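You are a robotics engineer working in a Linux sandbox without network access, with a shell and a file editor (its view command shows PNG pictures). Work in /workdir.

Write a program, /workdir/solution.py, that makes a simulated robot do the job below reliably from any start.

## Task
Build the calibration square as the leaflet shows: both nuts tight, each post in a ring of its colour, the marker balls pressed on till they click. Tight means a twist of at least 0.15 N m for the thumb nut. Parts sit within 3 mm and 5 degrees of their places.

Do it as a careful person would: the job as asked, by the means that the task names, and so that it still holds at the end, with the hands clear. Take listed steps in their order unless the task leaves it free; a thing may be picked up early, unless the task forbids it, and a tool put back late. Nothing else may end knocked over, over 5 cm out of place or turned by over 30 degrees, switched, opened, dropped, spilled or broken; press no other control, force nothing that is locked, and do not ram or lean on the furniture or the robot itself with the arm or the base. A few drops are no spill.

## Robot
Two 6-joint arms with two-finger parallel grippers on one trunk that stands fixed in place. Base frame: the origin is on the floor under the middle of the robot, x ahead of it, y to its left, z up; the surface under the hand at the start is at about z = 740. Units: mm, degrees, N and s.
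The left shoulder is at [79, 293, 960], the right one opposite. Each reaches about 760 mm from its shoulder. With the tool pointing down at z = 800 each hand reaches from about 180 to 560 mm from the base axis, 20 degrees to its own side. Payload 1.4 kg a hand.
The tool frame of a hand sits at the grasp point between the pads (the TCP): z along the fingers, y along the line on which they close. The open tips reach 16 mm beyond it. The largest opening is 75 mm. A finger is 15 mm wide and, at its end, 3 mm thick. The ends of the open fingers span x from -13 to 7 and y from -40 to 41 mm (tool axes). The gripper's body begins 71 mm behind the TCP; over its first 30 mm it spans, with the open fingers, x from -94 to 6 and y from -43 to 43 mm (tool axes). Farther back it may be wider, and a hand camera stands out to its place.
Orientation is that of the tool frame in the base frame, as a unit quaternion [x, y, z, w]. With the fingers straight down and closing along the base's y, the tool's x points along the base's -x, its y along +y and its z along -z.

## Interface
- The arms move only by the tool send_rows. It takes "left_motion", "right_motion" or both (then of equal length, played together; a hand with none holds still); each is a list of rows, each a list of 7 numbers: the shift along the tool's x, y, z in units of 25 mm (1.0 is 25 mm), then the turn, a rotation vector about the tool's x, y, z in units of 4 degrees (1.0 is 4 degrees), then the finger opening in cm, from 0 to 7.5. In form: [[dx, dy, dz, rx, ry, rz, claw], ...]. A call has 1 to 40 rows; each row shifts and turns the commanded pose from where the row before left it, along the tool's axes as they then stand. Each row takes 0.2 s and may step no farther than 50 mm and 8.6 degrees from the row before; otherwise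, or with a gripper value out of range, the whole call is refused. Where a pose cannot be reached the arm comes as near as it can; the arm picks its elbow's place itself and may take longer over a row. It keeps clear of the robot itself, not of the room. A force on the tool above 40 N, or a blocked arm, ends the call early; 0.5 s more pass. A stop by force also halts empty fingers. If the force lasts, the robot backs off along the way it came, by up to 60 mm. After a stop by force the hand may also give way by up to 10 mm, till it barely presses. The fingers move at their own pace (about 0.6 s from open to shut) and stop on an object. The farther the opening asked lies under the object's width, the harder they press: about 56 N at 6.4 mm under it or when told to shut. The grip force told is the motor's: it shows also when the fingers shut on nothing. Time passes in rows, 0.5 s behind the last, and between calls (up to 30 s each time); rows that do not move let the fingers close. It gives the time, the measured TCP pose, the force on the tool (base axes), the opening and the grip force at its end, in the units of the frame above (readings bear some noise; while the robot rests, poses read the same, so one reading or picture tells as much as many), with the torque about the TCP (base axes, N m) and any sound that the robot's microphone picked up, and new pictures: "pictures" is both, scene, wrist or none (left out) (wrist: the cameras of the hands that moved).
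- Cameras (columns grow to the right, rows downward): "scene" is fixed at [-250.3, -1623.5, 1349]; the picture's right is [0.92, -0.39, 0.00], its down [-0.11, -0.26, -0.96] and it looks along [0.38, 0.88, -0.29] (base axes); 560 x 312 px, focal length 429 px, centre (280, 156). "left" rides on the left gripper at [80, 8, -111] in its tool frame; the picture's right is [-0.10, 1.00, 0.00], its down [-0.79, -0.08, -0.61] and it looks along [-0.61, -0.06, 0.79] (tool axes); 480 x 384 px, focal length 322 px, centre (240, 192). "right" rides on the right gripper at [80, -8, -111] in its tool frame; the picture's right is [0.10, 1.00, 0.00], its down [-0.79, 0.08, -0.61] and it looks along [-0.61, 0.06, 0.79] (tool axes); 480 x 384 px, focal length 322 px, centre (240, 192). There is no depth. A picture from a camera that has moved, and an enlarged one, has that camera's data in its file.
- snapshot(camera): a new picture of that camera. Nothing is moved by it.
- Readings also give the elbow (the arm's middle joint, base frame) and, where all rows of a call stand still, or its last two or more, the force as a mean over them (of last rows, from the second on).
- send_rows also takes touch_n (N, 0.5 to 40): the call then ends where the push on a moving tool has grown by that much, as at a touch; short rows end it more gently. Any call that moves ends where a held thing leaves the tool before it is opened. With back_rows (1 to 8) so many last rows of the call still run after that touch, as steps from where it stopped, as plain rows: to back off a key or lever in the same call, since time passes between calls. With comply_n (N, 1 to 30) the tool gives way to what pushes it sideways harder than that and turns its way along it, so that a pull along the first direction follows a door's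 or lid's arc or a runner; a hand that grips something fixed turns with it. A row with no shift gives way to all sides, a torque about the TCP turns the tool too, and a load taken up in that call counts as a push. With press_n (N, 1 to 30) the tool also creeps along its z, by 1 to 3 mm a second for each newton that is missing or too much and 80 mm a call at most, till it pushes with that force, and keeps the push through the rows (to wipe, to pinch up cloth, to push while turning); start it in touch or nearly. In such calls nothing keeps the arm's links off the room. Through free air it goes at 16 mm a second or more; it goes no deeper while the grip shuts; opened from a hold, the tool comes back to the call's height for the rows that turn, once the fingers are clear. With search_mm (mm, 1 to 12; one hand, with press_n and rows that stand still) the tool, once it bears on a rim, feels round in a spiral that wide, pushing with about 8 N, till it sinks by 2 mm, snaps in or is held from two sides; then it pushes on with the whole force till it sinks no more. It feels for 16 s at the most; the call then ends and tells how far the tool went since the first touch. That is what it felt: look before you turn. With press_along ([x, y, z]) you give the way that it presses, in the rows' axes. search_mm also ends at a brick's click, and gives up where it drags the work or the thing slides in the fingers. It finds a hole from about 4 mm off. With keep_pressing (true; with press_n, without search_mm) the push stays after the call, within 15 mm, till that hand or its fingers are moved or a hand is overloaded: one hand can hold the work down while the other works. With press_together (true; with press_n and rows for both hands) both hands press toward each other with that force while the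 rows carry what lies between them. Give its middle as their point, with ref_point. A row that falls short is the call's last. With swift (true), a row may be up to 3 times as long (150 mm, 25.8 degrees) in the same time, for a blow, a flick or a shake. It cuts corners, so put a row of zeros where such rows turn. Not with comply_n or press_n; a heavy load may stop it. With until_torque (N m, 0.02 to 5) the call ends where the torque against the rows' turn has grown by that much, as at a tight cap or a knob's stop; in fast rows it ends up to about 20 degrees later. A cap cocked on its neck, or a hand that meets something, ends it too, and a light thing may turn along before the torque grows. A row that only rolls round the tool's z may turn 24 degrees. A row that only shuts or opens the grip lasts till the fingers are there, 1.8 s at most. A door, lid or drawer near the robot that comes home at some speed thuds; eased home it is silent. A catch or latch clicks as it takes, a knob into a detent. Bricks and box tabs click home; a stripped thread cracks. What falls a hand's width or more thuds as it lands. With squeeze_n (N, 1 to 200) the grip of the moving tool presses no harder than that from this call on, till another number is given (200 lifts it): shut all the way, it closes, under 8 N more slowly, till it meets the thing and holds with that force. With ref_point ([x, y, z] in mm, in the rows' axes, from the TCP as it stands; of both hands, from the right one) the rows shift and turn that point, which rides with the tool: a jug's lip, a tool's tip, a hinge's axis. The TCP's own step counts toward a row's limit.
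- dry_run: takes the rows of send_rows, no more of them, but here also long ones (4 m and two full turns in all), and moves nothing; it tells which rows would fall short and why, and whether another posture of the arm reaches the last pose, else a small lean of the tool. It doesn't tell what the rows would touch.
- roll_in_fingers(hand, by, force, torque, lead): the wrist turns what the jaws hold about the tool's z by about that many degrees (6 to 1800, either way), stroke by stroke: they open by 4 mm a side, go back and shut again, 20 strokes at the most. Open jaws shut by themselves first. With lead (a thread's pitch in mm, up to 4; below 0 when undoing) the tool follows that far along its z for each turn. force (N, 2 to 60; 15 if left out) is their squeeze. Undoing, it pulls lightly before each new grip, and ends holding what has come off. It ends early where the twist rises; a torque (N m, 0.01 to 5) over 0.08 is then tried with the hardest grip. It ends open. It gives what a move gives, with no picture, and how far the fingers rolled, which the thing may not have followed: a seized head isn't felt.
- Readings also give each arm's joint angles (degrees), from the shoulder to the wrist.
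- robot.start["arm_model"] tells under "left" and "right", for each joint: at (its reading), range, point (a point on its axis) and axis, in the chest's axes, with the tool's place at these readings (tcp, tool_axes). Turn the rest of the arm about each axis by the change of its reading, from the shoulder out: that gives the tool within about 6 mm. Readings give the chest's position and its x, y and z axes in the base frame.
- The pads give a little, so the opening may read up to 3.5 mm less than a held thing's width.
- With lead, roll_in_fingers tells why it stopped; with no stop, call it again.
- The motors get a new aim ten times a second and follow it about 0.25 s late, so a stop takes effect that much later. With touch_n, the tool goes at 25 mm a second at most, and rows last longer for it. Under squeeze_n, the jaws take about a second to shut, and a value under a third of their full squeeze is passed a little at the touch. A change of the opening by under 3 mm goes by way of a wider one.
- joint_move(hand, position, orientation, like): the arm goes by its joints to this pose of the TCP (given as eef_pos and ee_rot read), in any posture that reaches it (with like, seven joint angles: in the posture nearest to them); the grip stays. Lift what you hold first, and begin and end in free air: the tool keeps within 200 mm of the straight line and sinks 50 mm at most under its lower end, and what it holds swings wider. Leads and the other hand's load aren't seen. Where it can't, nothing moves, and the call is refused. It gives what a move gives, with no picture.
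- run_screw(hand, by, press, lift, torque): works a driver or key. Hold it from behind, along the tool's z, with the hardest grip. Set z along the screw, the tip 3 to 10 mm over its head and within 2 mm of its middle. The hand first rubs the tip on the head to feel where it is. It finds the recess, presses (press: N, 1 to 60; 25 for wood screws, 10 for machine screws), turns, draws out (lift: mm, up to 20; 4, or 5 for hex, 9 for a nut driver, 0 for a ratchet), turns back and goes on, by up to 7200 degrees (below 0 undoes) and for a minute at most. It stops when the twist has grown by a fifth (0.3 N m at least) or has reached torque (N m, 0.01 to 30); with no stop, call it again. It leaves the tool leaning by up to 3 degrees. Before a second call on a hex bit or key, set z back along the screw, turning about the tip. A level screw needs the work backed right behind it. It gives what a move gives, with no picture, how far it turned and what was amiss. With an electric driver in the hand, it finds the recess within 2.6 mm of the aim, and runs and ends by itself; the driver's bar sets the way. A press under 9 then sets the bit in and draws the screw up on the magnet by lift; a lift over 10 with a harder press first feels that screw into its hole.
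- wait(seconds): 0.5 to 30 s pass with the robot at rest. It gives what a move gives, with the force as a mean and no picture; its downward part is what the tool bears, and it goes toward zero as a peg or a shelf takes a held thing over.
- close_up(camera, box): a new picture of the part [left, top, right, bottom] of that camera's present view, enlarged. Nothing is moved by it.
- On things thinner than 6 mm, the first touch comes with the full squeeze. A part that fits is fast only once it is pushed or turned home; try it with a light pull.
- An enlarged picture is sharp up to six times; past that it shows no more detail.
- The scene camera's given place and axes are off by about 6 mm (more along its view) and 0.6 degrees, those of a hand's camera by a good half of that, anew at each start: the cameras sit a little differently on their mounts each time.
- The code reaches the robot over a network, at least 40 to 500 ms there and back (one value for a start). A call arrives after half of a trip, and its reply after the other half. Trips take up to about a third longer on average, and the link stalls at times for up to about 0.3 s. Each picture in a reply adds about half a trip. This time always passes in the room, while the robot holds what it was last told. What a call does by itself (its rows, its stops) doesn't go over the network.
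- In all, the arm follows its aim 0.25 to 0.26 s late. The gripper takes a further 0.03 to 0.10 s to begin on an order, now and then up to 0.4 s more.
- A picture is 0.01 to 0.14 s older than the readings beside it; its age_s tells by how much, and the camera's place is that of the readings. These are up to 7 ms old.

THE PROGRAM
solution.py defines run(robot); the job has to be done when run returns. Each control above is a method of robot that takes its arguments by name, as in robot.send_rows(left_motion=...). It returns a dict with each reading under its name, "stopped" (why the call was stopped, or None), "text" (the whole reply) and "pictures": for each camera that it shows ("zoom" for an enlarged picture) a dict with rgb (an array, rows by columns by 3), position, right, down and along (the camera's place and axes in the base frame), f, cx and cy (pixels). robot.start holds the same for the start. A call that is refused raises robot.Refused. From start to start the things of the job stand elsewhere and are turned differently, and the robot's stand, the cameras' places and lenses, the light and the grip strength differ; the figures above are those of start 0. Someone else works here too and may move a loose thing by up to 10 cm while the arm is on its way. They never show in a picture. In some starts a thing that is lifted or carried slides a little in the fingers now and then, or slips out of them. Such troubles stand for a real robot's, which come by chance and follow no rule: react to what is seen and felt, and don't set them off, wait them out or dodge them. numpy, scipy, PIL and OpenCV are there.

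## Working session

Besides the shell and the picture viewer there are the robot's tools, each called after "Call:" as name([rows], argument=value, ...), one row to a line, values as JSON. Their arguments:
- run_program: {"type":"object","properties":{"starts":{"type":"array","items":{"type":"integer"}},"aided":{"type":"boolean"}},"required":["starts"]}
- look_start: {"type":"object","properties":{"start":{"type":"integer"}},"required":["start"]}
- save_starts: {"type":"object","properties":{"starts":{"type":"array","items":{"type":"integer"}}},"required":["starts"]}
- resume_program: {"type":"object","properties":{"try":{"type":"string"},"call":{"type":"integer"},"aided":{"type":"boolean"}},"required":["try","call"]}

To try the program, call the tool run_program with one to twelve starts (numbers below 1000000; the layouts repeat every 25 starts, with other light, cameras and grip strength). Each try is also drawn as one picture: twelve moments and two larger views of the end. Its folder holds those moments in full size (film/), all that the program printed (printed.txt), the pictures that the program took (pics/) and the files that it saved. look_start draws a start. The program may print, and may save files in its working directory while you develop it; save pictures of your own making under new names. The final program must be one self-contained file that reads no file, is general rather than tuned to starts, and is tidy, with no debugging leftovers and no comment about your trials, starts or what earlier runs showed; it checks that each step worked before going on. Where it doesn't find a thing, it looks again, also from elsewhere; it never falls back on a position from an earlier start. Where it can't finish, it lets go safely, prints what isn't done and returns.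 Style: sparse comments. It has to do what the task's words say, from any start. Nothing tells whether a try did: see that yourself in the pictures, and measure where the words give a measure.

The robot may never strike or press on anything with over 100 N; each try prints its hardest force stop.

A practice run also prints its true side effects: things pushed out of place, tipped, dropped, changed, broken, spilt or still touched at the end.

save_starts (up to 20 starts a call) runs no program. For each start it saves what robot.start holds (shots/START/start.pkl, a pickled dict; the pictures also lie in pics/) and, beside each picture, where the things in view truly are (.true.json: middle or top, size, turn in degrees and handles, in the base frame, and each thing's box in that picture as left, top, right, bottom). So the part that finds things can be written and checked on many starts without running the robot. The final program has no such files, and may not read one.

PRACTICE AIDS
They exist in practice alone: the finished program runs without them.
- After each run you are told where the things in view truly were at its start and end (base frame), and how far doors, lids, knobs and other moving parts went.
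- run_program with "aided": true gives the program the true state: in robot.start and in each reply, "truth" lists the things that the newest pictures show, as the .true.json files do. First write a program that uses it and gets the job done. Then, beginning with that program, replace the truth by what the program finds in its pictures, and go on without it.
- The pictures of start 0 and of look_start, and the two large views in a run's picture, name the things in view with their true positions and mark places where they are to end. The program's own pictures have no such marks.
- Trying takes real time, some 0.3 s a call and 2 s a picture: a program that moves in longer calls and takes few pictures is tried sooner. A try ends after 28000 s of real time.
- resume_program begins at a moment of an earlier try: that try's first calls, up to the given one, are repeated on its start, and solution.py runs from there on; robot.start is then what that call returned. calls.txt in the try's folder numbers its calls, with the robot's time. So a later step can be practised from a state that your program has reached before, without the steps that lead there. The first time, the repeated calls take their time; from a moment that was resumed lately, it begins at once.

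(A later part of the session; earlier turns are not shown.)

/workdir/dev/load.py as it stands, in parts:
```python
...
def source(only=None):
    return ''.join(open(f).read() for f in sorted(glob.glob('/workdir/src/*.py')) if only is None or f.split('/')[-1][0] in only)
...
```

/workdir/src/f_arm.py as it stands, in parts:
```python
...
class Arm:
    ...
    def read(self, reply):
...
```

```bash
cd /workdir && cat src/g_finding.py src/h_bench.py src/i_planning.py
```

```text
# ---------------------------------------------------------------- finding things

WOOD, HOLDER = -0.3, 7.5
KIT = {"corner piece": 1, "long arm": 1, "short arm": 1, "nut": 2, "level": 2,
       "red post": 2, "blue post": 2, "gold post": 2, "ball": 6}


def ring_samples(x, colour):
    return [((x + 7.8 * c, 7.8 * s, DECK), colour.replace("gold", "gilt")) for c, s, _ in ring_points(4)]


# For each kind: the colour and place of a patch that gives it away, the patch's area, and points of known colour.
SIGNS = {
    "corner piece": ("gilt", (0, 0, DECK), 270, ring_samples(0, "gold") + [
        (p, "steel") for a in (38, 65) for b in (-10, 10) for p in ((a, b, 10), (b, a, 10))]),
    **{kind: ("blue", (x, 0, DECK), 270, [s for ring in RINGS[kind] for s in ring_samples(*ring)] + [
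        ((x, 0, DECK), "dark") for x in (39, 64, 115, 178)]) for kind, x in (("long arm", 200), ("short arm", 95))},
    "level": ("green", (0, 0, 9), 950, [((x, y, 10), "green") for x in (-19, -14, 14, 19) for y in (-5, 5)]),
    "nut": ("gold", (0, 0, 9.5), 600, [(p * 9 + 12 * UP, "gold") for p in ring_points(8)]),
    "ball": ("pale", (0, 0, 17.5), 340, [(p * 6 + 17.5 * UP, "pale") for p in ring_points(8)] + [(3 * UP, "dark")]),
    **{colour + " post": (colour, (0, 0, (SPIGOT + top) / 2), 130 + 6 * (top - SPIGOT),
                          [((0, 0, z), colour) for z in np.linspace(SPIGOT + 3, top - 3, 6)])
       for colour, top in POST_TOP.items()}}


class Thing:
    def __init__(self, kind, pose):
        self.kind, self.shape, self.pose = kind, SHAPES[kind], pose
        self.sightings = []

    @property
    def rest(self):
        return max(RESTS[self.kind], key=lambda rest: rest.R[2, 2] * self.pose.R[2, 2] + norm(rest.R[2, :2])
                   * norm(self.pose.R[2, :2]) if self.shape.spin <= 30 else rest.R[2] @ self.pose.R[2])

    @property
    def floor(self):
        """The height of what it rests on."""
        return self.middle[2] - self.rest(self.shape.middle)[2]

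    @property
    def middle(self):
        return self.pose(self.shape.middle)


class Look(View):
    """A hand camera's picture with the arm's readings."""

    def __init__(self, arm, picture, others=()):
        super().__init__(picture, None, arm.white)
        self.arm, self.q, self.slack, self.width, self.others = arm, arm.q, arm.slack, arm.width, list(others)
        self.error = np.zeros(6)
        self.refresh()

    def camera_for(self, errors):
        return self.arm.tool_at(self.q, self.slack, errors) * self.arm.eye(errors)

    def refresh(self):
        self.camera = self.camera_for(self.arm.errors).nudged(self.error)
        self.tool = self.camera * self.arm.eye().inverse
        self.screens = [(hand_shape(round(self.width)), self.tool)] + self.others

    def patches(self, colour):
        """Middles and areas (pixels) of the patches of a colour."""
        soft = cv2.GaussianBlur(self.image, (0, 0), 0.8)
        match = likeness(soft, colour) > 0.45
        if colour == "pale":
            match &= tint(soft) > 0.08
            depth = cv2.distanceTransform(match.astype(np.uint8), cv2.DIST_L2, 5)
            rows, columns = np.nonzero((depth > 3.5) & (depth == ndimage.maximum_filter(depth, 13)))
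            return [(np.array([c, r]), np.pi * depth[r, c] ** 2) for r, c in zip(rows, columns)]
        _, _, stats, middles = cv2.connectedComponentsWithStats(match.astype(np.uint8))
        return [(middle, area) for middle, area in zip(middles[1:], stats[1:, 4]) if area > 15]

    def guesses(self, kind):
        """For each patch that may belong to this kind, the likely resting poses."""
        colour, anchor, usual, samples = SIGNS[kind]
        shape, colours = SHAPES[kind], np.array([c for _, c in samples])
        for pixel, area in self.patches(colour):
            poses = []
            for rest in RESTS[kind]:
                height = rest(anchor)[2]
                at = self.on_plane(pixel, TABLE + height)
                if shape.spin == 0 and np.median(tint(self.sample(self.project(
                        at - (height - 8) * UP + 16 * ring_points(12))))) < WOOD:
                    at = self.on_plane(pixel, TABLE + height + HOLDER)
                if not (on_bench(at) and 0.3 < area * (self.camera.local(at)[2] / self.f) ** 2 / usual < 2.4):
                    continue
                yaws = np.arange(0, 360, 2.0) if shape.spin > 30 or 10 < rest.lean < 170 else [0]
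                points = rest([p for p, _ in samples]) - rest(anchor)
                rgb = self.sample(self.project(at + np.array([points @ rz(yaw).T for yaw in yaws])))
                score = sum(likeness(rgb[:, colours == c], c).sum(1) for c in set(colours)) / len(points)
                best = np.argmax(ndimage.gaussian_filter1d(score, 3, mode="wrap"))
                if score[best] > 0.6:
                    ends = (0, 180) if "post" in kind and rest.lean > 10 else (0,)
                    poses += [Pose(at, rz(yaws[best] + end)) * Pose(-rest(anchor)) * rest for end in ends]
            yield poses


def on_bench(p):
    return 150 < p[0] < 780 and -700 < p[1] < 560


def measure(looks, kind, pose, reach, others=(), loose=1.0):
    """The fit of a resting thing near a pose, or None if it isn't there."""
    shape = SHAPES[kind]
    spread = [2 * reach, 2 * reach, loose * (4 if shape.spin == 0 else 1.5), 0.7 * loose, 0.7 * loose,
              15 if shape.spin <= 30 else 1.5 * reach]
    fit = Fit(looks, shape, pose, spread, reach, others)
    return fit if fit.support > 0.6 and fit.count >= 30 and fit.shown > 0.4 else None


def calibrate(arms, things, rounds=3):
    """Fits the arms' errors and the things' poses to all sightings."""
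    count = len(Arm.USUAL)
    size = count * len(arms) + 6 * len(things)
    looks = {}
    for i, thing in enumerate(things):
        for look, relative, information in thing.sightings:
            looks.setdefault(look, []).append((i, relative, information))
    for _ in range(rounds):
        H, g, solved = np.zeros((size, size)), np.zeros(size), []
        for k, arm in enumerate(arms):
            own = k * count + np.arange(count)
            H[own, own], g[own] = Arm.SPREAD ** -2, (Arm.USUAL - arm.errors) / Arm.SPREAD ** 2
        for i, thing in enumerate(things):
            own, off = count * len(arms) + 6 * i + np.arange(6), thing.floor - TABLE
            lean = np.degrees(cross(UP, thing.pose.R @ thing.rest.R[2]))
            stiff = 1 / np.square([100, 100, 5 if thing.shape.spin == 0 else 0.1, 0.05, 0.05, 50])
            H[own, own], g[own] = stiff, -stiff * [0, 0, off, lean[0], lean[1], 0]
        for look, sightings in looks.items():
            arm, camera = look.arm, look.camera_for(look.arm.errors)
            slope = np.array([look.camera_for(arm.errors + e).minus(camera) for e in 0.01 * np.eye(count)]).T / 0.01
            both, A, b = np.kron(np.eye(2), camera.R), np.zeros((size + 6, size + 6)), np.zeros(size + 6)
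            for i, relative, information in sightings:
                seen, known = camera * relative, things[i].pose * Pose(things[i].shape.middle)
                miss = seen.minus(known)
                if things[i].shape.spin <= 30:
                    miss[3:] = np.degrees(cross(known.R[:, 2], seen.R[:, 2]))
                lever = np.eye(6)
                lever[:3, 3:] = np.radians(cross(np.eye(3), seen.p - camera.p)).T
                weight, left = both @ information @ both.T, miss + lever @ look.error
                weight = weight / (1 + left @ weight @ left / 25) ** 0.75
                used = np.r_[arms.index(arm) * count + np.arange(count), count * len(arms) + 6 * i + np.arange(6),
                             size + np.arange(6)]
                J = np.hstack([lever @ slope, -np.eye(6), lever])
                A[np.ix_(used, used)] += J.T @ weight @ J
                b[used] -= J.T @ weight @ miss
            own = np.linalg.inv(A[size:, size:] + np.diag(np.repeat([0.25, 0.07], 3) ** -2.0))
            H += A[:size, :size] - A[:size, size:] @ own @ A[size:, :size]
            g += b[:size] - A[:size, size:] @ own @ b[size:]
            solved.append((look, own @ b[size:], own @ A[size:, :size]))
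        step = np.linalg.solve(H, g)
        for k, arm in enumerate(arms):
            arm.errors = arm.errors + step[k * count:(k + 1) * count]
        for thing, move in zip(things, step[count * len(arms):].reshape(-1, 6)):
            centre = Pose(thing.shape.middle)
            thing.pose = (thing.pose * centre).nudged(move) * centre.inverse
        for look, alone, coupled in solved:
            look.error = alone - coupled @ step


def add_sighting(thing, look, fit):
    both = np.kron(np.eye(2), look.camera.R)
    relative = look.camera.inverse * fit.pose * Pose(thing.shape.middle)
    thing.sightings.append((look, relative, both.T @ fit.information @ both))


def spot(look, things, reach, kinds=KIT, fresh=True):
    """Finds things in a picture, and adds them or their sightings to the list."""
    look.refresh()
    for kind in kinds:
        shape, known, seen = SHAPES[kind], [thing for thing in things if thing.kind == kind], []
        starts = [[t.pose] for t in known if look.sees(t.middle[None])[0]]
        for poses in starts + (list(look.guesses(kind)) if fresh else []):
            if not poses or any(norm(look.project(poses[0](shape.middle)) - pixel) < 12 for pixel in seen):
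                continue
            best = None
            for pose in poses:
                fit = measure([look], kind, pose, reach, loose=reach / 2)
                if fit and (best is None or fit.support > best.support + 0.03):
                    best = fit
                if best and best.support > 0.9 and best.pose.lean < 10:
                    break
            if best:
                found = Thing(kind, best.pose)
                seen.append(look.project(found.middle))
                ray = unit(found.middle - look.camera.p)
                gaps = [norm(cross(t.middle - found.middle, ray)) + 0.3 * norm(t.middle - found.middle)
                        + 0.5 * angle_between(t.pose.R[:, 2], found.pose.R[:, 2]) for t in known]
                if not gaps or min(gaps) > 4 * reach:
                    known.append(found)
                    things.append(found)
                    gaps.append(0)
                thing = known[np.argmin(gaps)]
                if not (thing.sightings and thing.sightings[-1][0] is look):
                    add_sighting(thing, look, best)


def overlap(a, b):
    return min(solid.distance(a.pose.local(b.middle)) for solid in a.shape.solids) < 5


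def weed(things, spare=0):
    """Keeps the most often seen things of each kind."""
    kept = []
    for thing in sorted(things, key=lambda t: -len(t.sightings) * (1.5 - t.pose.lean / 180 + (t.shape.spin == 360))):
        if (thing.sightings and -4 < thing.floor - TABLE < 24 and not any(overlap(k, thing) for k in kept)
                and sum(k.kind == thing.kind for k in kept) < KIT[thing.kind] + spare):
            kept.append(thing)
    return kept


def balance(looks):
    """Takes each camera's white from the middle of the bench."""
    points = np.array(list(itertools.product(range(320, 560, 8), range(-440, 300, 8), [TABLE])))
    for arm in {look.arm for look in looks}:
        own = [look for look in looks if look.arm is arm]
        rgb = np.vstack([look.sample(look.project(points))[look.sees(points, grow=8)] for look in own])
        ratio = np.median(rgb[np.abs(tint(rgb) - np.median(tint(rgb))) < 0.05], 0)
        arm.white = arm.white * ratio
        for look in own:
            look.image /= ratio


def find_things(arms, looks):
    """Finds the parts in the pictures, and the arms' errors along with them."""
    things = []
    for i, look in enumerate(looks):
        spot(look, things, 7 if sum(other.arm is look.arm for other in looks[:i]) < 5 else 5)
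        calibrate(arms, things, 2)
        things = weed(things, 3)
    return recount(looks, things, arms)


def recount(looks, things, arms=(), kinds=KIT):
    """Seeks things in all pictures, then keeps those that several pictures agree on."""
    for spare in (8, 0):
        for thing in things:
            thing.sightings = []
        for look in looks:
            spot(look, things, 3, kinds, fresh=spare > 0)
        calibrate(arms, things)
        things = weed(things, spare)
    return things


# ---------------------------------------------------------------- the bench

CELL = 5.0
GROUND = np.stack(np.meshgrid(np.arange(140, 900, CELL), np.arange(-780, 640, CELL), [TABLE], indexing="ij"), -1)[:, :, 0]
ROBOT_BODY = np.array([(155, y, z) for y in range(-420, 421, 12) for z in range(755, 876, 20)] + [
    (60 + 60 * x, y0 + 60 * y, z) for x, y, _ in ring_points(24) for y0 in (-300, 300) for z in range(880, 1021, 20)])


@functools.lru_cache(maxsize=None)
def surface(kind):
    points = []
    for solid in SHAPES[kind].solids:
        low, high = solid.corners.min(0), solid.corners.max(0)
        grid = np.array(list(itertools.product(*[np.linspace(a, b, int((b - a) / 7) + 2) for a, b in zip(low, high)])))
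        points += [solid.corners, grid[np.abs(solid.distance(grid) + 1.5) < 1.6]]
    return np.vstack(points)


def disc(radius):
    return cv2.getStructuringElement(cv2.MORPH_ELLIPSE, (2 * round(radius / CELL) + 1,) * 2).astype(bool)


def hull_of_largest(mask):
    labels, count = ndimage.label(mask)
    if not count:
        return mask
    cells = np.argwhere(labels == 1 + np.argmax(np.bincount(labels.ravel())[1:]))[:, ::-1].astype(np.int32)
    return cv2.fillConvexPoly(np.zeros(mask.shape, np.uint8), cv2.convexHull(cells), 1) > 0


def ground_picture(looks):
    """The bench from above: the middle colour of all views."""
    layers = []
    for look in looks:
        look.refresh()
        points = GROUND.reshape(-1, 3)
        seen = (unit(look.camera.p - points)[:, 2] > 0.42) & look.inside(look.project(points))
        seen[seen] = look.sees(points[seen], grow=4)
        rgb = cv2.blur(look.sample(look.project(GROUND)), (2, 2))
        layers.append(np.where(seen.reshape(GROUND.shape[:2])[..., None], np.dstack([tint(rgb), rgb[..., 1]]), np.inf))
    layers = np.sort(layers, 0)
    count = np.isfinite(layers).sum(0, keepdims=True)
    return np.take_along_axis(layers, np.maximum(count - 1, 0) // 2, 0)[0].transpose(2, 0, 1)


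def board_points(blob):
    """A sign that leans back from the blob's near edge."""
    columns = np.flatnonzero(blob.any(0))
    x, y = GROUND[blob.argmax(0)[columns], columns, :2].T
    half = len(y) // 2
    slope = np.clip(np.median((x[-half:] - x[:half]) / (y[-half:] - y[:half])), -0.5, 0.5)
    start = np.median(x - slope * y)
    foot = y[np.abs(x - start - slope * y) < 20]
    lean = rz(-np.degrees(np.arctan(slope))) @ ry(29) @ UP
    return [np.array([start + slope * y - 4, y, TABLE]) + t * lean
            for y in np.arange(foot.min() - 10, foot.max() + 16, 10) for t in range(0, 400, 10)]


class Bench:
    """Where the bench is bare, and what stands on it besides the parts."""

    def __init__(self, looks, things):
        shade, light = ground_picture(looks)
        bare = (np.abs(shade) < 0.06) & (light > 0.5)
        self.top = hull_of_largest(ndimage.binary_opening(bare, disc(10)))
        parts = self.covered(things, 22)
        wood = hull_of_largest(ndimage.binary_opening(self.top & (shade < WOOD), disc(15)))
        other = self.top & ~bare & ~parts & ~wood & np.isfinite(shade)
        pale = other & (shade > 0.06) & (shade < 0.25) & (light > 0.8)
        pale = ndimage.binary_opening(ndimage.binary_closing(pale, disc(10)), disc(10))
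        bulky = ndimage.binary_opening(other & (light < 0.65) & ~ndimage.binary_dilation(pale, disc(15)), disc(20))
        points = [ROBOT_BODY, GROUND[wood] + 18 * UP] + [GROUND[bulky][::3] + z * UP for z in (25, 50, 75)]
        labels, count = ndimage.label(pale)
        points += [board_points(labels == i) for i in range(1, count + 1)
                   if (labels == i).any(0).sum() * CELL > 60 and (labels == i).sum() > 100]
        self.points = np.vstack(points)
        free = self.top & np.isfinite(shade) & ~wood & ~bulky & ~ndimage.binary_opening(other, np.ones((2, 2)))
        self.room = ndimage.distance_transform_edt(np.pad(free, 1))[1:-1, 1:-1] * CELL

    @staticmethod
    def cells(points):
        index = np.round((np.asarray(points)[..., :2] - GROUND[0, 0, :2]) / CELL).astype(int)
        return tuple(np.moveaxis(np.clip(index, 0, np.array(GROUND.shape[:2]) - 1), -1, 0))

    def covered(self, things, margin):
        mask = np.zeros(GROUND.shape[:2], bool)
        for thing in things:
            mask[self.cells(thing.pose(surface(thing.kind)))] = True
        return ndimage.binary_dilation(mask, disc(margin))

    def room_among(self, things):
        """For each cell, how far the nearest thing or edge is."""
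        return np.minimum(self.room, ndimage.distance_transform_edt(~self.covered(things, 5)) * CELL + 2)

    def cloud(self, things):
        return np.vstack([self.points] + [thing.pose(surface(thing.kind)) for thing in things])


# ---------------------------------------------------------------- choosing grasps and ways

# Point between the pads, turn of the closing line, width there, the point's place along the fingers, and a cost.
GRASPS = {
    "corner piece": [(point, turn + flip, 32, 10, 0.0) for point, turn in (((27, 0, 9), 0), ((0, 27, 9), 90))
                     for flip in (0, 180)],
    **{kind: [((x, 0, 11), flip, 32, 8, abs(x - middle) / 20) for x in (middle - 25, middle, middle + 25)
              for flip in (0, 180)] for kind, middle in (("long arm", 155), ("short arm", 128))},
    "nut": [((0, 0, 11), 0, 25.5, 10, 0.0)],
    "level": [((0, 0, 16), 0, 16, 11, 0.0)],
    "ball": [((0, 0, 17.5), 0, 21, 9, 0.0)],
    **{colour + " post": [((0, 0, z), 0, 13, 6, z / 100) for z in sorted({25, min(top - 7, 43)})]
       for colour, top in POST_TOP.items()}}
WEIGHT = {"corner piece": 1.5, "long arm": 2.0, "short arm": 1.5}
TIP_ENDS = np.array([(-4.5, 0, 16), (6, 0, 16)])
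LEEWAY = 13


def variants(kind, pose):
    """The poses that look the same."""
    if SHAPES[kind].spin == 0 and pose.lean > 20:
        return [pose, pose * Pose(R=rz(180))]
    return [pose * Pose(R=rz(a)) for a in range(0, 360, SHAPES[kind].spin or 15)]


def clearance(cloud, tool, opening, floor=TABLE):
    """How much room the hand has, beyond what its bulkier parts need anyway."""
    near = tool.local(cloud)
    near = near[(np.abs(near - [0, 0, -110]) < [130, 85, 160]).all(1)]
    solids = hand_shape(round(opening)).solids + WRIST_SHAPE.solids
    return min(min(solid.distance(near).min(initial=40), tool(solid.corners)[:, 2].min() - floor + 6) - need
               for solid, need in zip(solids, (0, 1, 0, 1, 7, 9, 9)))


def load_clearance(cloud, shape, pose):
    near = pose.local(cloud)
    near = near[((near > shape.corners.min(0) - 30) & (near < shape.corners.max(0) + 30)).all(1)]
    return min([solid.distance(near).min(initial=30) for solid in shape.solids]
               + [pose(shape.corners)[:, 2].min() - TABLE])


def strain(q):
    edge = np.minimum(q - LOWEST, HIGHEST - q)
    return 0.4 * ramp(-edge, -15, -3).sum() + ramp(-q[2], -45, -12) + 0.002 * abs(q[4]) + 0.001 * abs(q[5])


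def stance(arm, poses, hold, opening, rise, cloud, floor):
    """The cost and the best of a part's equal poses for one hold."""
    options, best = [], (np.inf, None)
    for pose in poses:
        tool = pose * hold
        q = arm.joints_for(tool, margin=3)
        above = None if q is None else arm.joints_for(tool.raised(rise), margin=2)
        if above is not None:
            options.append(((strain(q) + strain(above)) / 2, pose))
    for cost, pose in sorted(options, key=lambda option: option[0]):
        if cost >= best[0]:
            break
        gap = clearance(cloud, pose * hold, opening, floor)
        if gap > 1.5 and cost + 0.3 * max(5 - gap, 0) < best[0]:
            best = cost + 0.3 * max(5 - gap, 0), pose
    return best


def holds(kind, start, goal, floors):
    """Poses of the tool on the part that point downward at both ends, with width and cost."""
    for point, turn, width, bite, cost in GRASPS[kind]:
        for tilt in range(-180, 180, 6) if angle_between(start.R[2], goal.R[2]) > 20 else range(-180, 180, 12):
            hold = Pose(point, rz(turn) @ ry(tilt) @ DOWN) * Pose((-0.75, 0, -bite))
            tools = [start * hold, goal * hold]
            leans = [180 - tool.lean for tool in tools]
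            if max(leans) > 55 or max(abs(tool.R[2, 1]) for tool in tools) > 0.15:
                continue
            back = max(0, *[(floor + 1.5 - tool(TIP_ENDS)[:, 2].min()) / -tool.R[2, 2]
                            for tool, floor in zip(tools, floors)])
            if bite + back < 15:
                yield hold * Pose((0, 0, -back)), width, cost + (sum(leans) / 70) ** 1.5


class Move:
    def __init__(self, cost, arm, thing, start, goal, hold, width, rise):
        self.cost, self.arm, self.thing, self.start, self.goal = cost, arm, thing, start, goal
        self.hold, self.width, self.rise = hold, width, rise


def reach_cost(arm, points, upright=False):
    """A rough cost of working at points."""
    r = norm(np.asarray(points)[..., :2] - arm.base[:2])
    return ramp(r, 440, 520) * 0.5 + ramp(r, 500, 530) * (9 if upright else 0.3) + ramp(r, 520, 640) + 9 * (r > 660)


def carry_cost(arms, a, b, upright=False):
    costs = [(reach_cost(arm, a, upright), reach_cost(arm, b, upright)) for arm in arms]
    direct = np.minimum(*[here + there for here, there in costs])
    return np.minimum(direct, 1.6 + np.minimum(*[reach_cost(arm, a) for arm in arms])
                      + np.minimum(costs[0][1], costs[1][1]))


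def route(arm, goal, cloud, opening):
    """Stops from the arm's aim to the joints goal that keep the hand and its load clear."""
    def lifted(q, height, tuck):
        up = arm.joints_for(arm.tool_at(q).raised(height)) if height else q
        if up is None:
            up, tuck = q, max(tuck, height / 250)
        stops = [] if up is q else [up]
        return stops + [up + tuck * ([up[0], 5, 100, 75, 0, up[5]] - up)] if tuck else stops

    def gap_at(q):
        tool = arm.tool_at(q)
        load = load_clearance(cloud, arm.held.shape, tool * arm.grip) if arm.held else np.inf
        return min(clearance(cloud, tool, opening), load)

    start, best = arm.aim + arm.yielding(arm.aim, arm.load), (-np.inf, None)
    heights = np.array([arm.tool_at(q).p[2] for q in (start, goal)])
    ends = gap_at(start), gap_at(goal)
    for lift, tuck in ((None, 0), (0, 0), (20, 0), (45, 0), (20, 0.3), (75, 0), (60, 0.3), (60, 0.6), (90, 1)):
        rises = (0, 0) if lift is None else np.clip(min(heights.max(), heights.min() + 60) + lift - heights, 0, 100)
        stops = [start, *lifted(start, rises[0], tuck), *lifted(goal, rises[1], tuck)[::-1], goal]
        worst = np.inf
        for a, b in zip(stops, stops[1:]):
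            for q in np.linspace(a, b, int(np.abs((b - a) * [1, 1, 1, 0.6, 0.5, 0.5]).max() / 2) + 2)[1:]:
                apart = [np.abs(q - end)[[0, 4, 5]].max() for end in (start, goal)]
                need = min(12, *[max(gap, 0) - 0.5 + far for gap, far in zip(ends, apart)])
                worst = min(worst, gap_at(q) - need)
                if worst < min(best[0], 0):
                    break
        if worst >= 0:
            return stops[1:]
        best = max(best, (worst, stops[1:]), key=lambda option: option[0])
    if best[0] < -7:
        raise Trouble("no free way")
    return best[1]
```

```bash
cd /workdir && cat src/j_job.py src/k_handling.py; for f in load build hooks t_a rec note mont; do echo "#### $f"; cat dev/$f.py; done
```

```text
# ---------------------------------------------------------------- the job

SURVEY = {
    "left": [(0, 2, 118, 66, -10, 40), (14, 28, 86, 60, 24, 68), (-4, 26, 88, 50, -32, 86),
             (-40, 40, 64, 60, -2, 60), (-40, 50, 52, 80, -18, 14), (-6, 18, 102, 38, 8, -24),
             (-28, 48, 68, 78, 38, -32), (-52, 38, 68, 78, -4, -94), (-20, 30, 88, 42, 20, -94),
             (6, 12, 122, 32, 38, -82), (10, 22, 88, 60, 24, -94), (30, 40, 78, 80, 24, -58)],
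    "right": [(-22, 40, 64, 82, -16, 66), (-14, 16, 118, 42, -40, 70), (-4, 16, 102, 38, -8, 78),
              (40, 46, 56, 72, 12, 92), (16, 36, 86, 74, -28, 36), (34, 40, 64, 58, 10, -6),
              (36, -2, 112, 54, 10, -26), (16, 26, 92, 44, -4, -74), (-8, 26, 90, 44, 28, -98),
              (-18, 0, 132, 22, 30, -106), (-24, 10, 106, 54, 14, -92), (-26, 26, 88, 72, -16, -100)]}
FLAT = ("corner piece", *RINGS)

# How deep a part goes in after its first touch, the push that seats it, and the point of it that goes in first.
SEATS = {"corner piece": (0, 1, (0, 0, 0)), **{kind: (STUD_TOP - 10, 2, (STUD, 0, 10)) for kind in RINGS},
         "nut": (STUD_TOP - DECK, 2, (0, 0, 0)), "level": (POCKET_DEPTH, 3, (0, 0, 0)), "ball": (PIN, 3, (0, 0, 0)),
         **{colour + " post": (SPIGOT, 3, (0, 0, 0)) for colour in POST_TOP}}


class Place:
    """Where a part belongs, on the place of the part that carries it."""

    def __init__(self, kind, carrier, at=(0, 0, 0), yaw=0):
        self.kind, self.carrier, self.offset, self.thing = kind, carrier, Pose(at, rz(yaw)), None

    @property
    def target(self):
        return self.carrier.pose * self.offset if self.carrier else self.offset

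    @property
    def pose(self):
        return self.thing.pose if self.thing else self.target


def leaflet():
    corner = Place("corner piece", None)
    arms = [Place("long arm", corner), Place("short arm", corner, yaw=90)]
    posts = [Place(colour + " post", arm, (x, 0, DECK - SPIGOT)) for arm in arms for x, colour in RINGS[arm.kind]]
    posts.append(Place("gold post", corner, (0, 0, DECK - SPIGOT)))
    return [[corner], arms, [Place("nut", corner, at) for at in ((STUD, 0, DECK), (0, STUD, DECK))],
            [Place("level", arm, (POCKET[arm.kind], 0, DECK - POCKET_DEPTH)) for arm in arms], posts,
            [Place("ball", post, (0, 0, POST_TOP[post.kind.split()[0]])) for post in posts]]


def settle(thing):
    """Sets a resting thing's pose flat on what it rests on."""
    floor = min((TABLE, TABLE + HOLDER, thing.floor + 3), key=lambda z: abs(z - thing.floor))
    floor = thing.floor if floor == thing.floor + 3 else floor
    thing.pose = thing.pose.turned(swing(thing.pose.R @ thing.rest.R[2], UP), thing.middle).raised(floor - thing.floor)


class Job:
    def __init__(self, robot):
        self.robot, self.arms = robot, [Arm(robot, "left"), Arm(robot, "right")]
        self.steps = leaflet()
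        self.places = [place for step in self.steps for place in step]
        self.things, self.bench = [], None

    @property
    def loose(self):
        return [thing for thing in self.things if all(place.thing is not thing for place in self.places)]

    def besides(self, *things):
        return [thing for thing in self.things if thing not in things]

    def screens(self, thing, *ignored):
        return [(other.shape, other.pose) for other in self.besides(thing, *ignored)
                if norm(other.middle - thing.middle) < 200]

    # ------------------------------------------------------------ looking about

    def parking(self, arm):
        return np.array([35.0 * arm.sign, 2, 95, 80, 0, 0])

    def park(self, arm):
        if np.abs(arm.aim - self.parking(arm)).max() > 1:
            self.travel(arm, self.parking(arm))

    def travel(self, arm, q, opening=None, picture=False):
        for other in self.arms:
            if other is not arm:
                self.park(other)
        widest = max(arm.opening, opening or 0) if not arm.held else arm.width
        stops = route(arm, q, self.bench.cloud(self.besides(arm.held)), widest) if self.bench else [q]
        return arm.glide(stops, opening, picture=picture)

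    def survey(self):
        looks = []
        for arm in self.arms:
            arm.glide([self.parking(arm)], 0, 170)
        for arm in self.arms:
            for q in SURVEY[arm.side]:
                looks.append(Look(arm, arm.glide([np.array(q, float)], 0, 170, True)["pictures"][arm.side]))
            arm.glide([self.parking(arm)], 0, 170)
        balance(looks)
        self.things = find_things(self.arms, looks)
        for thing in self.things:
            note(thing.kind, len(thing.sightings), thing.pose.p, thing.pose.yaw, thing.pose.lean)
            thing.sightings = []
            settle(thing)
        self.bench = Bench(looks, self.things)

    # ------------------------------------------------------------ planning

    def direct(self, thing, start, goal, floor=TABLE, upright=False):
        """The best single grasp that takes a thing from start to goal, or None."""
        others, best = self.besides(thing), None
        here = self.bench.cloud(others + [Thing(thing.kind, start)])
        if Thing(thing.kind, start).floor > TABLE + 4:
            here = here[(here[:, 2] != TABLE + 18) | (norm(here[:, :2] - start.p[:2]) > 35)]
        there = self.bench.cloud(others + [Thing(thing.kind, goal)])
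        there = there[there[:, 2] > floor + 1]
        ends = [(pose, cloud[norm(cloud - pose(thing.shape.middle)) < 320], z) for pose, cloud, z in
                ((goal, there, floor), (start, here, Thing(thing.kind, start).floor))]
        options = sorted(holds(thing.kind, start, goal, (ends[1][2], floor)), key=lambda option: option[2])
        for (hold, width, cost), arm in itertools.product(options, self.arms):
            if upright and (goal * hold).lean < 175 or reach_cost(arm, np.array(
                    [(start * hold).p, (goal * hold).p])).max() > 5:
                continue
            poses = []
            rise = max(SEATS[thing.kind][0] + 28, 36, *[
                pose(thing.shape.corners)[:, 2].max() - (pose * hold)(TIP_ENDS)[:, 2].min() + 20 for pose in (start, goal)])
            for pose, cloud, z in ends:
                if cost < (best.cost if best else np.inf):
                    more, pose = stance(arm, variants(thing.kind, pose), hold, width + LEEWAY, rise, cloud, z)
                    cost += more
                    poses.append(pose)
            if cost < (best.cost if best else np.inf):
                best = Move(cost, arm, thing, poses[1], poses[0], hold, width, rise)
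        return best

    def into(self, thing, start, place):
        floor = TABLE if place.kind in FLAT else TABLE + DECK
        return self.direct(thing, start, place.target, floor, place.kind == "nut")

    def aside(self, thing, places):
        """A move to a free spot from which the thing can go on to one of the places."""
        ghosts = [Thing(place.kind, place.pose) for place in self.places if place.kind in FLAT]
        room = self.bench.room_among(self.besides(thing) + ghosts)
        kind, shape, options = thing.kind, thing.shape, []
        spots = GROUND[::4, ::4].reshape(-1, 3)
        spots = spots[room[::4, ::4].ravel() > 22]
        targets = np.array([place.target(shape.middle) for place in places])
        for rest in RESTS[kind]:
            if rest.lean > 10 and thing.pose.lean < 10:
                continue
            for yaw in range(0, 360, 30) if shape.spin > 30 or rest.lean > 10 else [0]:
                pose = Pose(R=rz(yaw)) * Pose(-rest(shape.middle) * [1, 1, 0]) * rest
                free = room[self.bench.cells(spots[:, None] + pose(surface(kind)[::5]))].min(1)
                cost = carry_cost(self.arms, thing.middle, spots) + ramp(-free, -50, -15) + ramp(-spots[:, 0], -290, -200)
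                cost += np.min([carry_cost(self.arms, spots, target, kind == "nut") for target in targets], 0)
                cost += norm(spots - thing.middle) / 2000 + 3 * ((rest.lean > 10) != (kind in ("blue post", "gold post")))
                options += [(c, pose.shifted(p)) for c, p in zip(cost[free > 14], spots[free > 14])]
        tried, fallback = [], None
        for _, pose in sorted(options, key=lambda option: option[0]):
            if any(norm(pose(shape.middle) - p(shape.middle)) < 50 and norm(pose.minus(p)[3:]) < 20 for p in tried):
                continue
            tried.append(pose)
            move = self.direct(thing, thing.pose, pose)
            if move and any(self.into(thing, pose, place) for place in places):
                return move
            fallback = fallback or move
            if len(tried) > 60:
                break
        if fallback is None:
            raise Trouble(f"cannot get hold of the {kind}")
        return fallback

    def blockers(self, place, thing):
        def gap(other):
            points = place.target.local(other.pose(surface(other.kind)))
            return min(solid.distance(points).min() for solid in SHAPES[place.kind].solids)
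        return [other for other in self.loose if other is not thing and gap(other) < 14]

    def choose_site(self):
        """Where on the bench to build: within reach, with little to clear away."""
        corner = next(thing for thing in self.things if thing.kind == "corner piece")
        root = self.places[0]
        root.offset = Pose()
        outline = np.vstack([place.pose(surface(place.kind)[::9]) for place in self.places[:3]])
        owners = np.array([place.kind for place in self.places[:3] for _ in surface(place.kind)[::9]])
        features = {place: place.pose(SHAPES[place.kind].middle) for place in self.places}
        sites = [corner.pose] + [Pose.flat(x, y, yaw) for x in range(230, 560, 20) for y in range(-300, 301, 20)
                                 for yaw in range(0, 360, 15)]
        R, p = np.array([site.R for site in sites]), np.array([site.p for site in sites])

        def spread(points):
            return np.einsum("sij,nj->sni", R, np.atleast_2d(points)) + p[:, None]
        cells = self.bench.cells(spread(outline))
        room, crossed = self.bench.room[cells].min(1), []
        cost = 1.5 * (np.arange(len(sites)) > 0) + 50 * (room < 8) + ramp(-room, -40, -10)
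        for thing in self.things:
            if thing is not corner:
                gap = (ndimage.distance_transform_edt(~self.bench.covered([thing], 0)) * CELL)[cells]
                if thing.kind in RINGS:
                    cost += 1.5 * (gap[:, owners == "corner piece"].min(1) < 22)
                    crossed.append(gap[:, owners != thing.kind].min(1) < 22)
                else:
                    cost += 1.3 * (gap.min(1) < 22) + 0.2 * (gap.min(1) < 40)
        cost += 1.5 * np.all(crossed, 0)
        for place, point in features.items():
            points = spread(point)[:, 0]
            sources = [thing.middle for thing in self.things if thing.kind == place.kind]
            if sources:
                cost += np.mean([carry_cost(self.arms, source, points, place.kind == "nut") for source in sources], 0)
            cost += (1.0 if place.kind == "nut" else 0.15) * ramp(-points[:, 0], -290, -220)
        best, tried = (np.inf, None), []
        for i in np.argsort(cost):
            if cost[i] > best[0] or len(tried) > 14:
                break
            if any(norm(sites[i].p - site.p) < 45 and abs(wrap(sites[i].yaw - site.yaw)) < 20 for site in tried):
                continue
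            tried.append(sites[i])
            root.offset, total, kept = sites[i], cost[i], self.things
            for place in self.places[0 if i else 1:3]:
                for thing in [thing for thing in kept if thing.kind == place.kind]:
                    self.things = [thing]
                    move = self.into(thing, thing.pose, place)
                    total += min(move.cost, 2.5) if move else 2.5
            self.things = kept
            best = min(best, (total, i))
        root.offset = sites[best[1]]
        note("site", root.offset.p, root.offset.yaw, best)
        if best[1] == 0:
            root.thing = corner

    def next_move(self, step):
        """The next move toward a step, and the place it fills (None if it only puts a thing aside)."""
        places = [place for place in step if not place.thing]
        things = [thing for thing in self.loose if any(place.kind == thing.kind for place in places)]
        if not things:
            raise Lost(places[0].kind)
        things.sort(key=lambda thing: min(norm(thing.middle - arm.base) for arm in self.arms), reverse=True)
        for thing in things:
            moves = [(self.into(thing, thing.pose, place), place) for place in places
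                     if place.kind == thing.kind and not self.blockers(place, thing)]
            moves = [(move, place) for move, place in moves if move]
            if moves:
                return min(moves, key=lambda option: option[0].cost)
        blocking = [other for thing in things for place in places if place.kind == thing.kind
                    for other in self.blockers(place, thing)]
        thing = min(blocking, key=lambda other: other.kind in FLAT) if blocking else things[-1]
        return self.aside(thing, [p for p in self.places if p.kind == thing.kind and not p.thing]), None

    # ------------------------------------------------------------ handling

    def look(self, arm, reply):
        return Look(arm, reply["pictures"][arm.side])

    def pick(self, move):
        arm, thing, hold = move.arm, move.thing, move.hold
        thing.pose = move.start
        tool = thing.pose * hold
        self.travel(arm, arm.must_reach(tool.raised(move.rise)), move.width + LEEWAY)
        look = self.look(arm, arm.approach(tool.raised(move.rise - 10), 10, picture=True))
        fit = measure([look], thing.kind, thing.pose, 5, self.screens(thing), 0.15)
        show(look, [(thing.shape, fit.pose if fit else thing.pose)])
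        if not fit:
            raise Lost(thing.kind)
        note("seen", fit.pose.minus(thing.pose), fit.support, fit.count)
        thing.pose = without_spin(thing, fit.pose, thing.pose)
        settle(thing)
        tool = thing.pose * hold
        for _ in range(3):
            arm.approach(tool, move.rise - 10)
            miss = tool.inverse * arm.tool
            note("grasp miss", miss.p, turn_of(miss.R))
            if np.all(np.abs(miss.p) < [2.0, 3.0, 2.0]):
                break
            arm.lift(move.rise - 10)
        arm.set_opening(0)
        miss = tool.inverse * arm.tool
        note("closed", arm.width, arm.reply[arm.side + "_grasp_force"], miss.p, turn_of(miss.R))
        if not move.width - 4.5 < arm.width < move.width + 2:
            raise Trouble("missed the " + thing.kind)
        arm.grip = (hold * Pose(miss.p * [1, 0, 1], ry(turn_of(miss.R)[1]))).inverse
        arm.held, arm.load = thing, WEIGHT.get(thing.kind, 0.0)
        want = arm.tool.raised(move.rise)
        arm.lift(move.rise)
        note("lifted", arm.tool.minus(want), arm.force, arm.width)

    def see_grip(self, arm, look):
        """Measures how the held thing sits in the fingers."""
        thing = arm.held
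        pose = look.tool * arm.grip
        fit = Fit([look], thing.shape, pose, [0.7, 0.7, 0.7, 0.3, 0.6, 10 if thing.kind == "nut" else 0.7], 2.5,
                  frame=look.tool.R)
        note("grip", np.kron(np.eye(2), look.tool.R.T) @ fit.pose.minus(pose), fit.support, fit.count, fit.shown)
        arm.grip = look.tool.inverse * without_spin(thing, fit.pose, pose)
        look.screens.append((thing.shape, fit.pose))
        return fit

    def see_carrier(self, look, place):
        """Measures a part of the square, and takes the rest of the square along with it."""
        thing = place.thing
        spread = [5, 5, 0.3, 0.1, 0.1, 2] if thing.kind in FLAT else [5, 5, 0.2, 0.5, 0.5, 0.1]
        fit = Fit([look], thing.shape, thing.pose, spread, 4, self.screens(thing, look.arm.held))
        note("carrier", fit.pose.minus(thing.pose), fit.support, fit.count, fit.shown)
        if fit.support < 0.6 or fit.count < 30:
            raise Lost(thing.kind)
        change = fit.pose * thing.pose.inverse
        for other in self.places:
            if other.thing and (other.carrier is place or other.carrier and other.carrier.carrier is place):
                other.thing.pose = change * other.thing.pose
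        thing.pose = fit.pose
        return fit

    def put(self, move, place):
        arm, thing, goal = move.arm, move.thing, move.goal
        depth, force, key = SEATS[thing.kind] if place else (0, 1, ORIGIN)
        tool = goal * arm.grip.inverse
        self.travel(arm, arm.must_reach(tool.raised(depth + 26)))
        look = self.look(arm, arm.approach(tool.raised(depth + 16), 10, picture=True))
        fits = [(thing.shape, self.see_grip(arm, look).pose)]
        if place and place.carrier:
            spin = place.target.inverse * goal
            fits.append((place.carrier.thing.shape, self.see_carrier(look, place.carrier).pose))
            goal = place.target * spin
        del look.screens[-1]
        show(look, fits)
        tool = goal * arm.grip.inverse
        for attempt in range(4):
            for _ in range(5):
                arm.approach(tool.raised(depth + 2.5), 12)
                miss = (arm.tool * arm.grip)(key) - goal(key) - (depth + 2.5) * UP
                note("  hover", miss, turn_of(arm.tool.R @ tool.R.T))
                if norm(miss[:2]) < (0.55 if depth else 2.5):
                    break
            reply = arm.sink(depth + 2.5 + miss[2], force, picture=True)
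            miss = (arm.tool * arm.grip)(key) - goal(key)
            note("  sunk", miss, turn_of(arm.tool.R @ tool.R.T), arm.force, extras(reply))
            look = self.look(arm, reply)
            show(look, [(thing.shape, look.tool * arm.grip)] + fits[1:])
            if miss[2] < 2.5:
                break
            arm.lift(depth + 8 - miss[2])
        else:
            raise Trouble("it does not go in")
        return goal

    def let_go(self, move, place, goal):
        arm, thing = move.arm, move.thing
        arm.relax()
        arm.set_opening(move.width + LEEWAY - 3)
        thing.pose, arm.held, arm.load = goal, None, 0.0
        if place:
            place.thing = thing
        look = self.look(arm, arm.lift(move.rise - 5, picture=True))
        fit = Fit([look], thing.shape, goal, [3, 3, 2, 1, 1, 3], 4, self.screens(thing))
        note("left at", fit.pose.minus(goal), fit.support, fit.count, fit.shown)
        show(look, [(thing.shape, fit.pose)])


def without_spin(thing, pose, before):
    """The pose, but for a round thing turned about its own axis as it was before."""
    return Pose(pose.p, swing(before.R[:, 2], pose.R[:, 2]) @ before.R) if thing.shape.spin <= 30 else pose
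#### load
import glob,pickle,sys,time
sys.path.insert(0,'/workdir/dev')
def source(only=None):
    return ''.join(open(f).read() for f in sorted(glob.glob('/workdir/src/*.py')) if only is None or f.split('/')[-1][0] in only)
for _f in sorted(glob.glob('/workdir/src/*.py')): exec(compile(open(_f).read(),_f,'exec'))
np.set_printoptions(precision=2, suppress=True, linewidth=170)
def draw(view,items,reach=1.0,scale=1,im=None):
    if im is None:
        im=np.clip(view.image[...,::-1]*[135,148,152],0,255).astype(np.uint8)
        im=cv2.resize(im,None,fx=scale,fy=scale,interpolation=cv2.INTER_CUBIC)
    for shape,pose in items:
        i,P,px,n,s=view.find_edges(shape,pose,reach)
        if not len(i): continue
        q=view.project(pose(P))
        for a,b,c in zip(q,px,s):
            a=tuple(np.round(((a+.5)*scale-.5)*16).astype(int));b=tuple(np.round(((b+.5)*scale-.5)*16).astype(int))
            cv2.circle(im,a,16,(255,255,0) if c>.2 else (0,0,255),-1,cv2.LINE_AA,4)
            if c>.2: cv2.line(im,a,b,(255,0,255),1,cv2.LINE_AA,4)
    return im
exec(open('/workdir/dev/note.py').read())
#### build
import sys;sys.path.insert(0,'/workdir/dev')
import glob
src=''.join(open(f).read() for f in sorted(glob.glob('/workdir/src/*.py')))
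for t in sys.argv[1:]: src+='\n\n'+open(f'/workdir/dev/{t}.py').read()
open('/workdir/solution.py','w').write(src)
print(len(src.splitlines()),'lines')
#### hooks
import traceback, json
SHOWN = [0]
def extras(reply):
    return {k: v for k, v in reply.items() if not k.startswith(('left_', 'right_', 'chest')) and k not in ('text', 'pictures', 'stopped', 'truth')}
def show(view, items, scale=2):
    im = np.clip(view.image[..., ::-1] * [135, 148, 152], 0, 255).astype(np.uint8)
    im = cv2.resize(im, None, fx=scale, fy=scale, interpolation=cv2.INTER_CUBIC)
    for shape, pose in items:
        i, P, px, n, s = view.find_edges(shape, pose, 1.0)
        for a, b, c in zip(view.project(pose(P)), px, s):
            a = tuple(np.round(((a + .5) * scale - .5) * 16).astype(int)); b = tuple(np.round(((b + .5) * scale - .5) * 16).astype(int))
            cv2.circle(im, a, 14, (255, 255, 0) if c > .2 else (0, 0, 255), -1, cv2.LINE_AA, 4)
            if c > .2: cv2.line(im, a, b, (255, 0, 255), 1, cv2.LINE_AA, 4)
    SHOWN[0] += 1; cv2.imwrite('v%03d.jpg' % SHOWN[0], cv2.rotate(im, cv2.ROTATE_180)); note('[v%03d]' % SHOWN[0])
    pickle.dump((view.arm.side, np.round(view.image * view.arm.white).astype(np.uint8), view.arm.white, view.f, view.centre, pz(view.camera), pz(view.tool), view.width,
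                 [([k for k, s in SHAPES.items() if s is shape][:1], pz(pose)) for shape, pose in items]), open('v%03d.pkl' % SHOWN[0], 'wb'))
def pz(P): return None if P is None else (P.p, P.R)
def zp(z): return None if z is None else Pose(*z)
def state(job, move=None, place=None):
    T = job.things
    return dict(arms=[{**{k: v for k, v in a.__dict__.items() if k not in ('robot', 'reply', 'held') and not isinstance(v, Pose)},
                       'poses': {k: pz(v) for k, v in a.__dict__.items() if isinstance(v, Pose)}, 'held': T.index(a.held) if a.held else None} for a in job.arms],
                things=[(t.kind, pz(t.pose)) for t in T], bench=job.bench.__dict__, site=pz(job.places[0].offset),
                places=[{**{k: v for k, v in p.__dict__.items() if isinstance(v, (bool, int, float))}, 'thing': T.index(p.thing) if p.thing else None} for p in job.places],
                move=move and (job.arms.index(move.arm), T.index(move.thing), pz(move.start), pz(move.goal), pz(move.hold), move.width, move.rise),
                place=job.places.index(place) if place else None)
def checkpoint(job, move=None, place=None):
    n = len(job.robot.log) - 1 + job.robot.base; pickle.dump(state(job, move, place), open('ck%d.pkl' % n, 'wb')); note('== call', n, 't', job.robot.log[-1][2]['time_s'])
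def restore(robot, path):
    S = pickle.load(open(path, 'rb')); job = Job.__new__(Job); job.robot = robot; job.steps = leaflet(); job.places = [p for s in job.steps for p in s]
    job.things = T = [Thing(k, zp(z)) for k, z in S['things']]; job.bench = Bench.__new__(Bench); job.bench.__dict__ = S['bench']; job.places[0].offset = zp(S['site']); job.arms = []
    for p, d in zip(job.places, S['places']): p.__dict__.update(d); p.thing = None if d['thing'] is None else T[d['thing']]
    for d in S['arms']:
        a = Arm.__new__(Arm); a.__dict__.update(d); a.__dict__.update({k: zp(z) for k, z in d['poses'].items()}); a.held = None if d['held'] is None else T[d['held']]; a.robot = robot; a.reply = robot.start; job.arms.append(a)
    m = S['move']
    return job, m and Move(0, job.arms[m[0]], T[m[1]], zp(m[2]), zp(m[3]), zp(m[4]), m[5], m[6]), None if S['place'] is None else job.places[S['place']]
def begin(robot, resume=None):
    robot = Recorder(robot); robot.base = 0
    if resume and robot.start['time_s'] > 5:
        robot.base = resume[1]
        return restore(robot, '/workdir/runs/%s/ck%d.pkl' % resume)
    job = Job(robot); job.survey(); job.choose_site(); return job, None, None
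#### t_a
def run(robot):
    job, move, place = begin(robot)
    try:
        for step in job.steps[:3]:
            while any(not p.thing for p in step):
                checkpoint(job)
                move, place = job.next_move(step)
                note('MOVE', move.thing.kind, move.arm.side, 'place' if place else 'aside', move.start.p, move.goal.p, move.cost, 180 - (move.start * move.hold).lean)
                job.pick(move)
                checkpoint(job, move, place)
                if place and place.kind == 'nut': return
                goal = job.put(move, place)
                job.let_go(move, place, goal)
    except Exception: print(traceback.format_exc()[-600:])
    finally: job.robot.save()
#### rec
import pickle, os, time
class Recorder:
    def __init__(self, robot):
        self.robot, self.start, self.Refused, self.log = robot, robot.start, robot.Refused, []
        self.keep('start', {}, robot.start)
    def keep(self, name, args, r):
        r = dict(r); r.pop('arm_model', None)
        r['pictures'] = {k: {**p, 'rgb': None, 'sum': int(p['rgb'].astype(np.int64).sum())} for k, p in r.get('pictures', {}).items()}
        self.log.append((name, args, r))
    def __getattr__(self, name):
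        def call(**args):
            r = getattr(self.robot, name)(**args); self.keep(name, args, r); return r
        return call
    def save(self): pickle.dump(self.log, open('log.pkl', 'wb'))
#### note
def note(*a):
    print('   ', *[np.round(x, 2).tolist() if isinstance(x, (float, np.ndarray)) else x for x in a], flush=True)
#### mont
import sys,cv2,numpy as np,os
def mont(files,out,cols=4,rot=True,scale=1.0,label=True):
    ims=[]
    for f in files:
        im=cv2.imread(f) if isinstance(f,str) else f
        if rot and im.shape[:2]==(384,480): im=cv2.rotate(im,cv2.ROTATE_180)
        im=cv2.resize(im,(int(480*scale),int(384*scale)),interpolation=cv2.INTER_AREA if scale<1 else cv2.INTER_CUBIC)
        if label and isinstance(f,str): cv2.putText(im,os.path.basename(f)[:-4],(3,14),0,0.45,(0,255,255),1)
        ims.append(im)
    while len(ims)%cols: ims.append(np.zeros_like(ims[0]))
    cv2.imwrite(out,np.vstack([np.hstack(ims[i:i+cols]) for i in range(0,len(ims),cols)]))
if __name__=='__main__':
    mont(sys.argv[3:],'/workdir/pics/m0.png',int(sys.argv[1]),scale=float(sys.argv[2]))
```

```bash
cd /workdir && python - <<'E'
s=open('dev/load.py').read()
s=s.replace("for _f in sorted(glob.glob('/workdir/src/*.py')): exec(compile(open(_f).read(),_f,'exec'))","open('/tmp/all_src.py','w').write(source()); exec(compile(source(),'/tmp/all_src.py','exec'))")
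open('dev/load.py','w').write(s)
E
python dev/build.py rec note hooks t_a && python -c "import solution"; ls runs | tail -5
```

```text
1656 lines
016_start5
016_start7
016_start8
016_start9
017_start0
```

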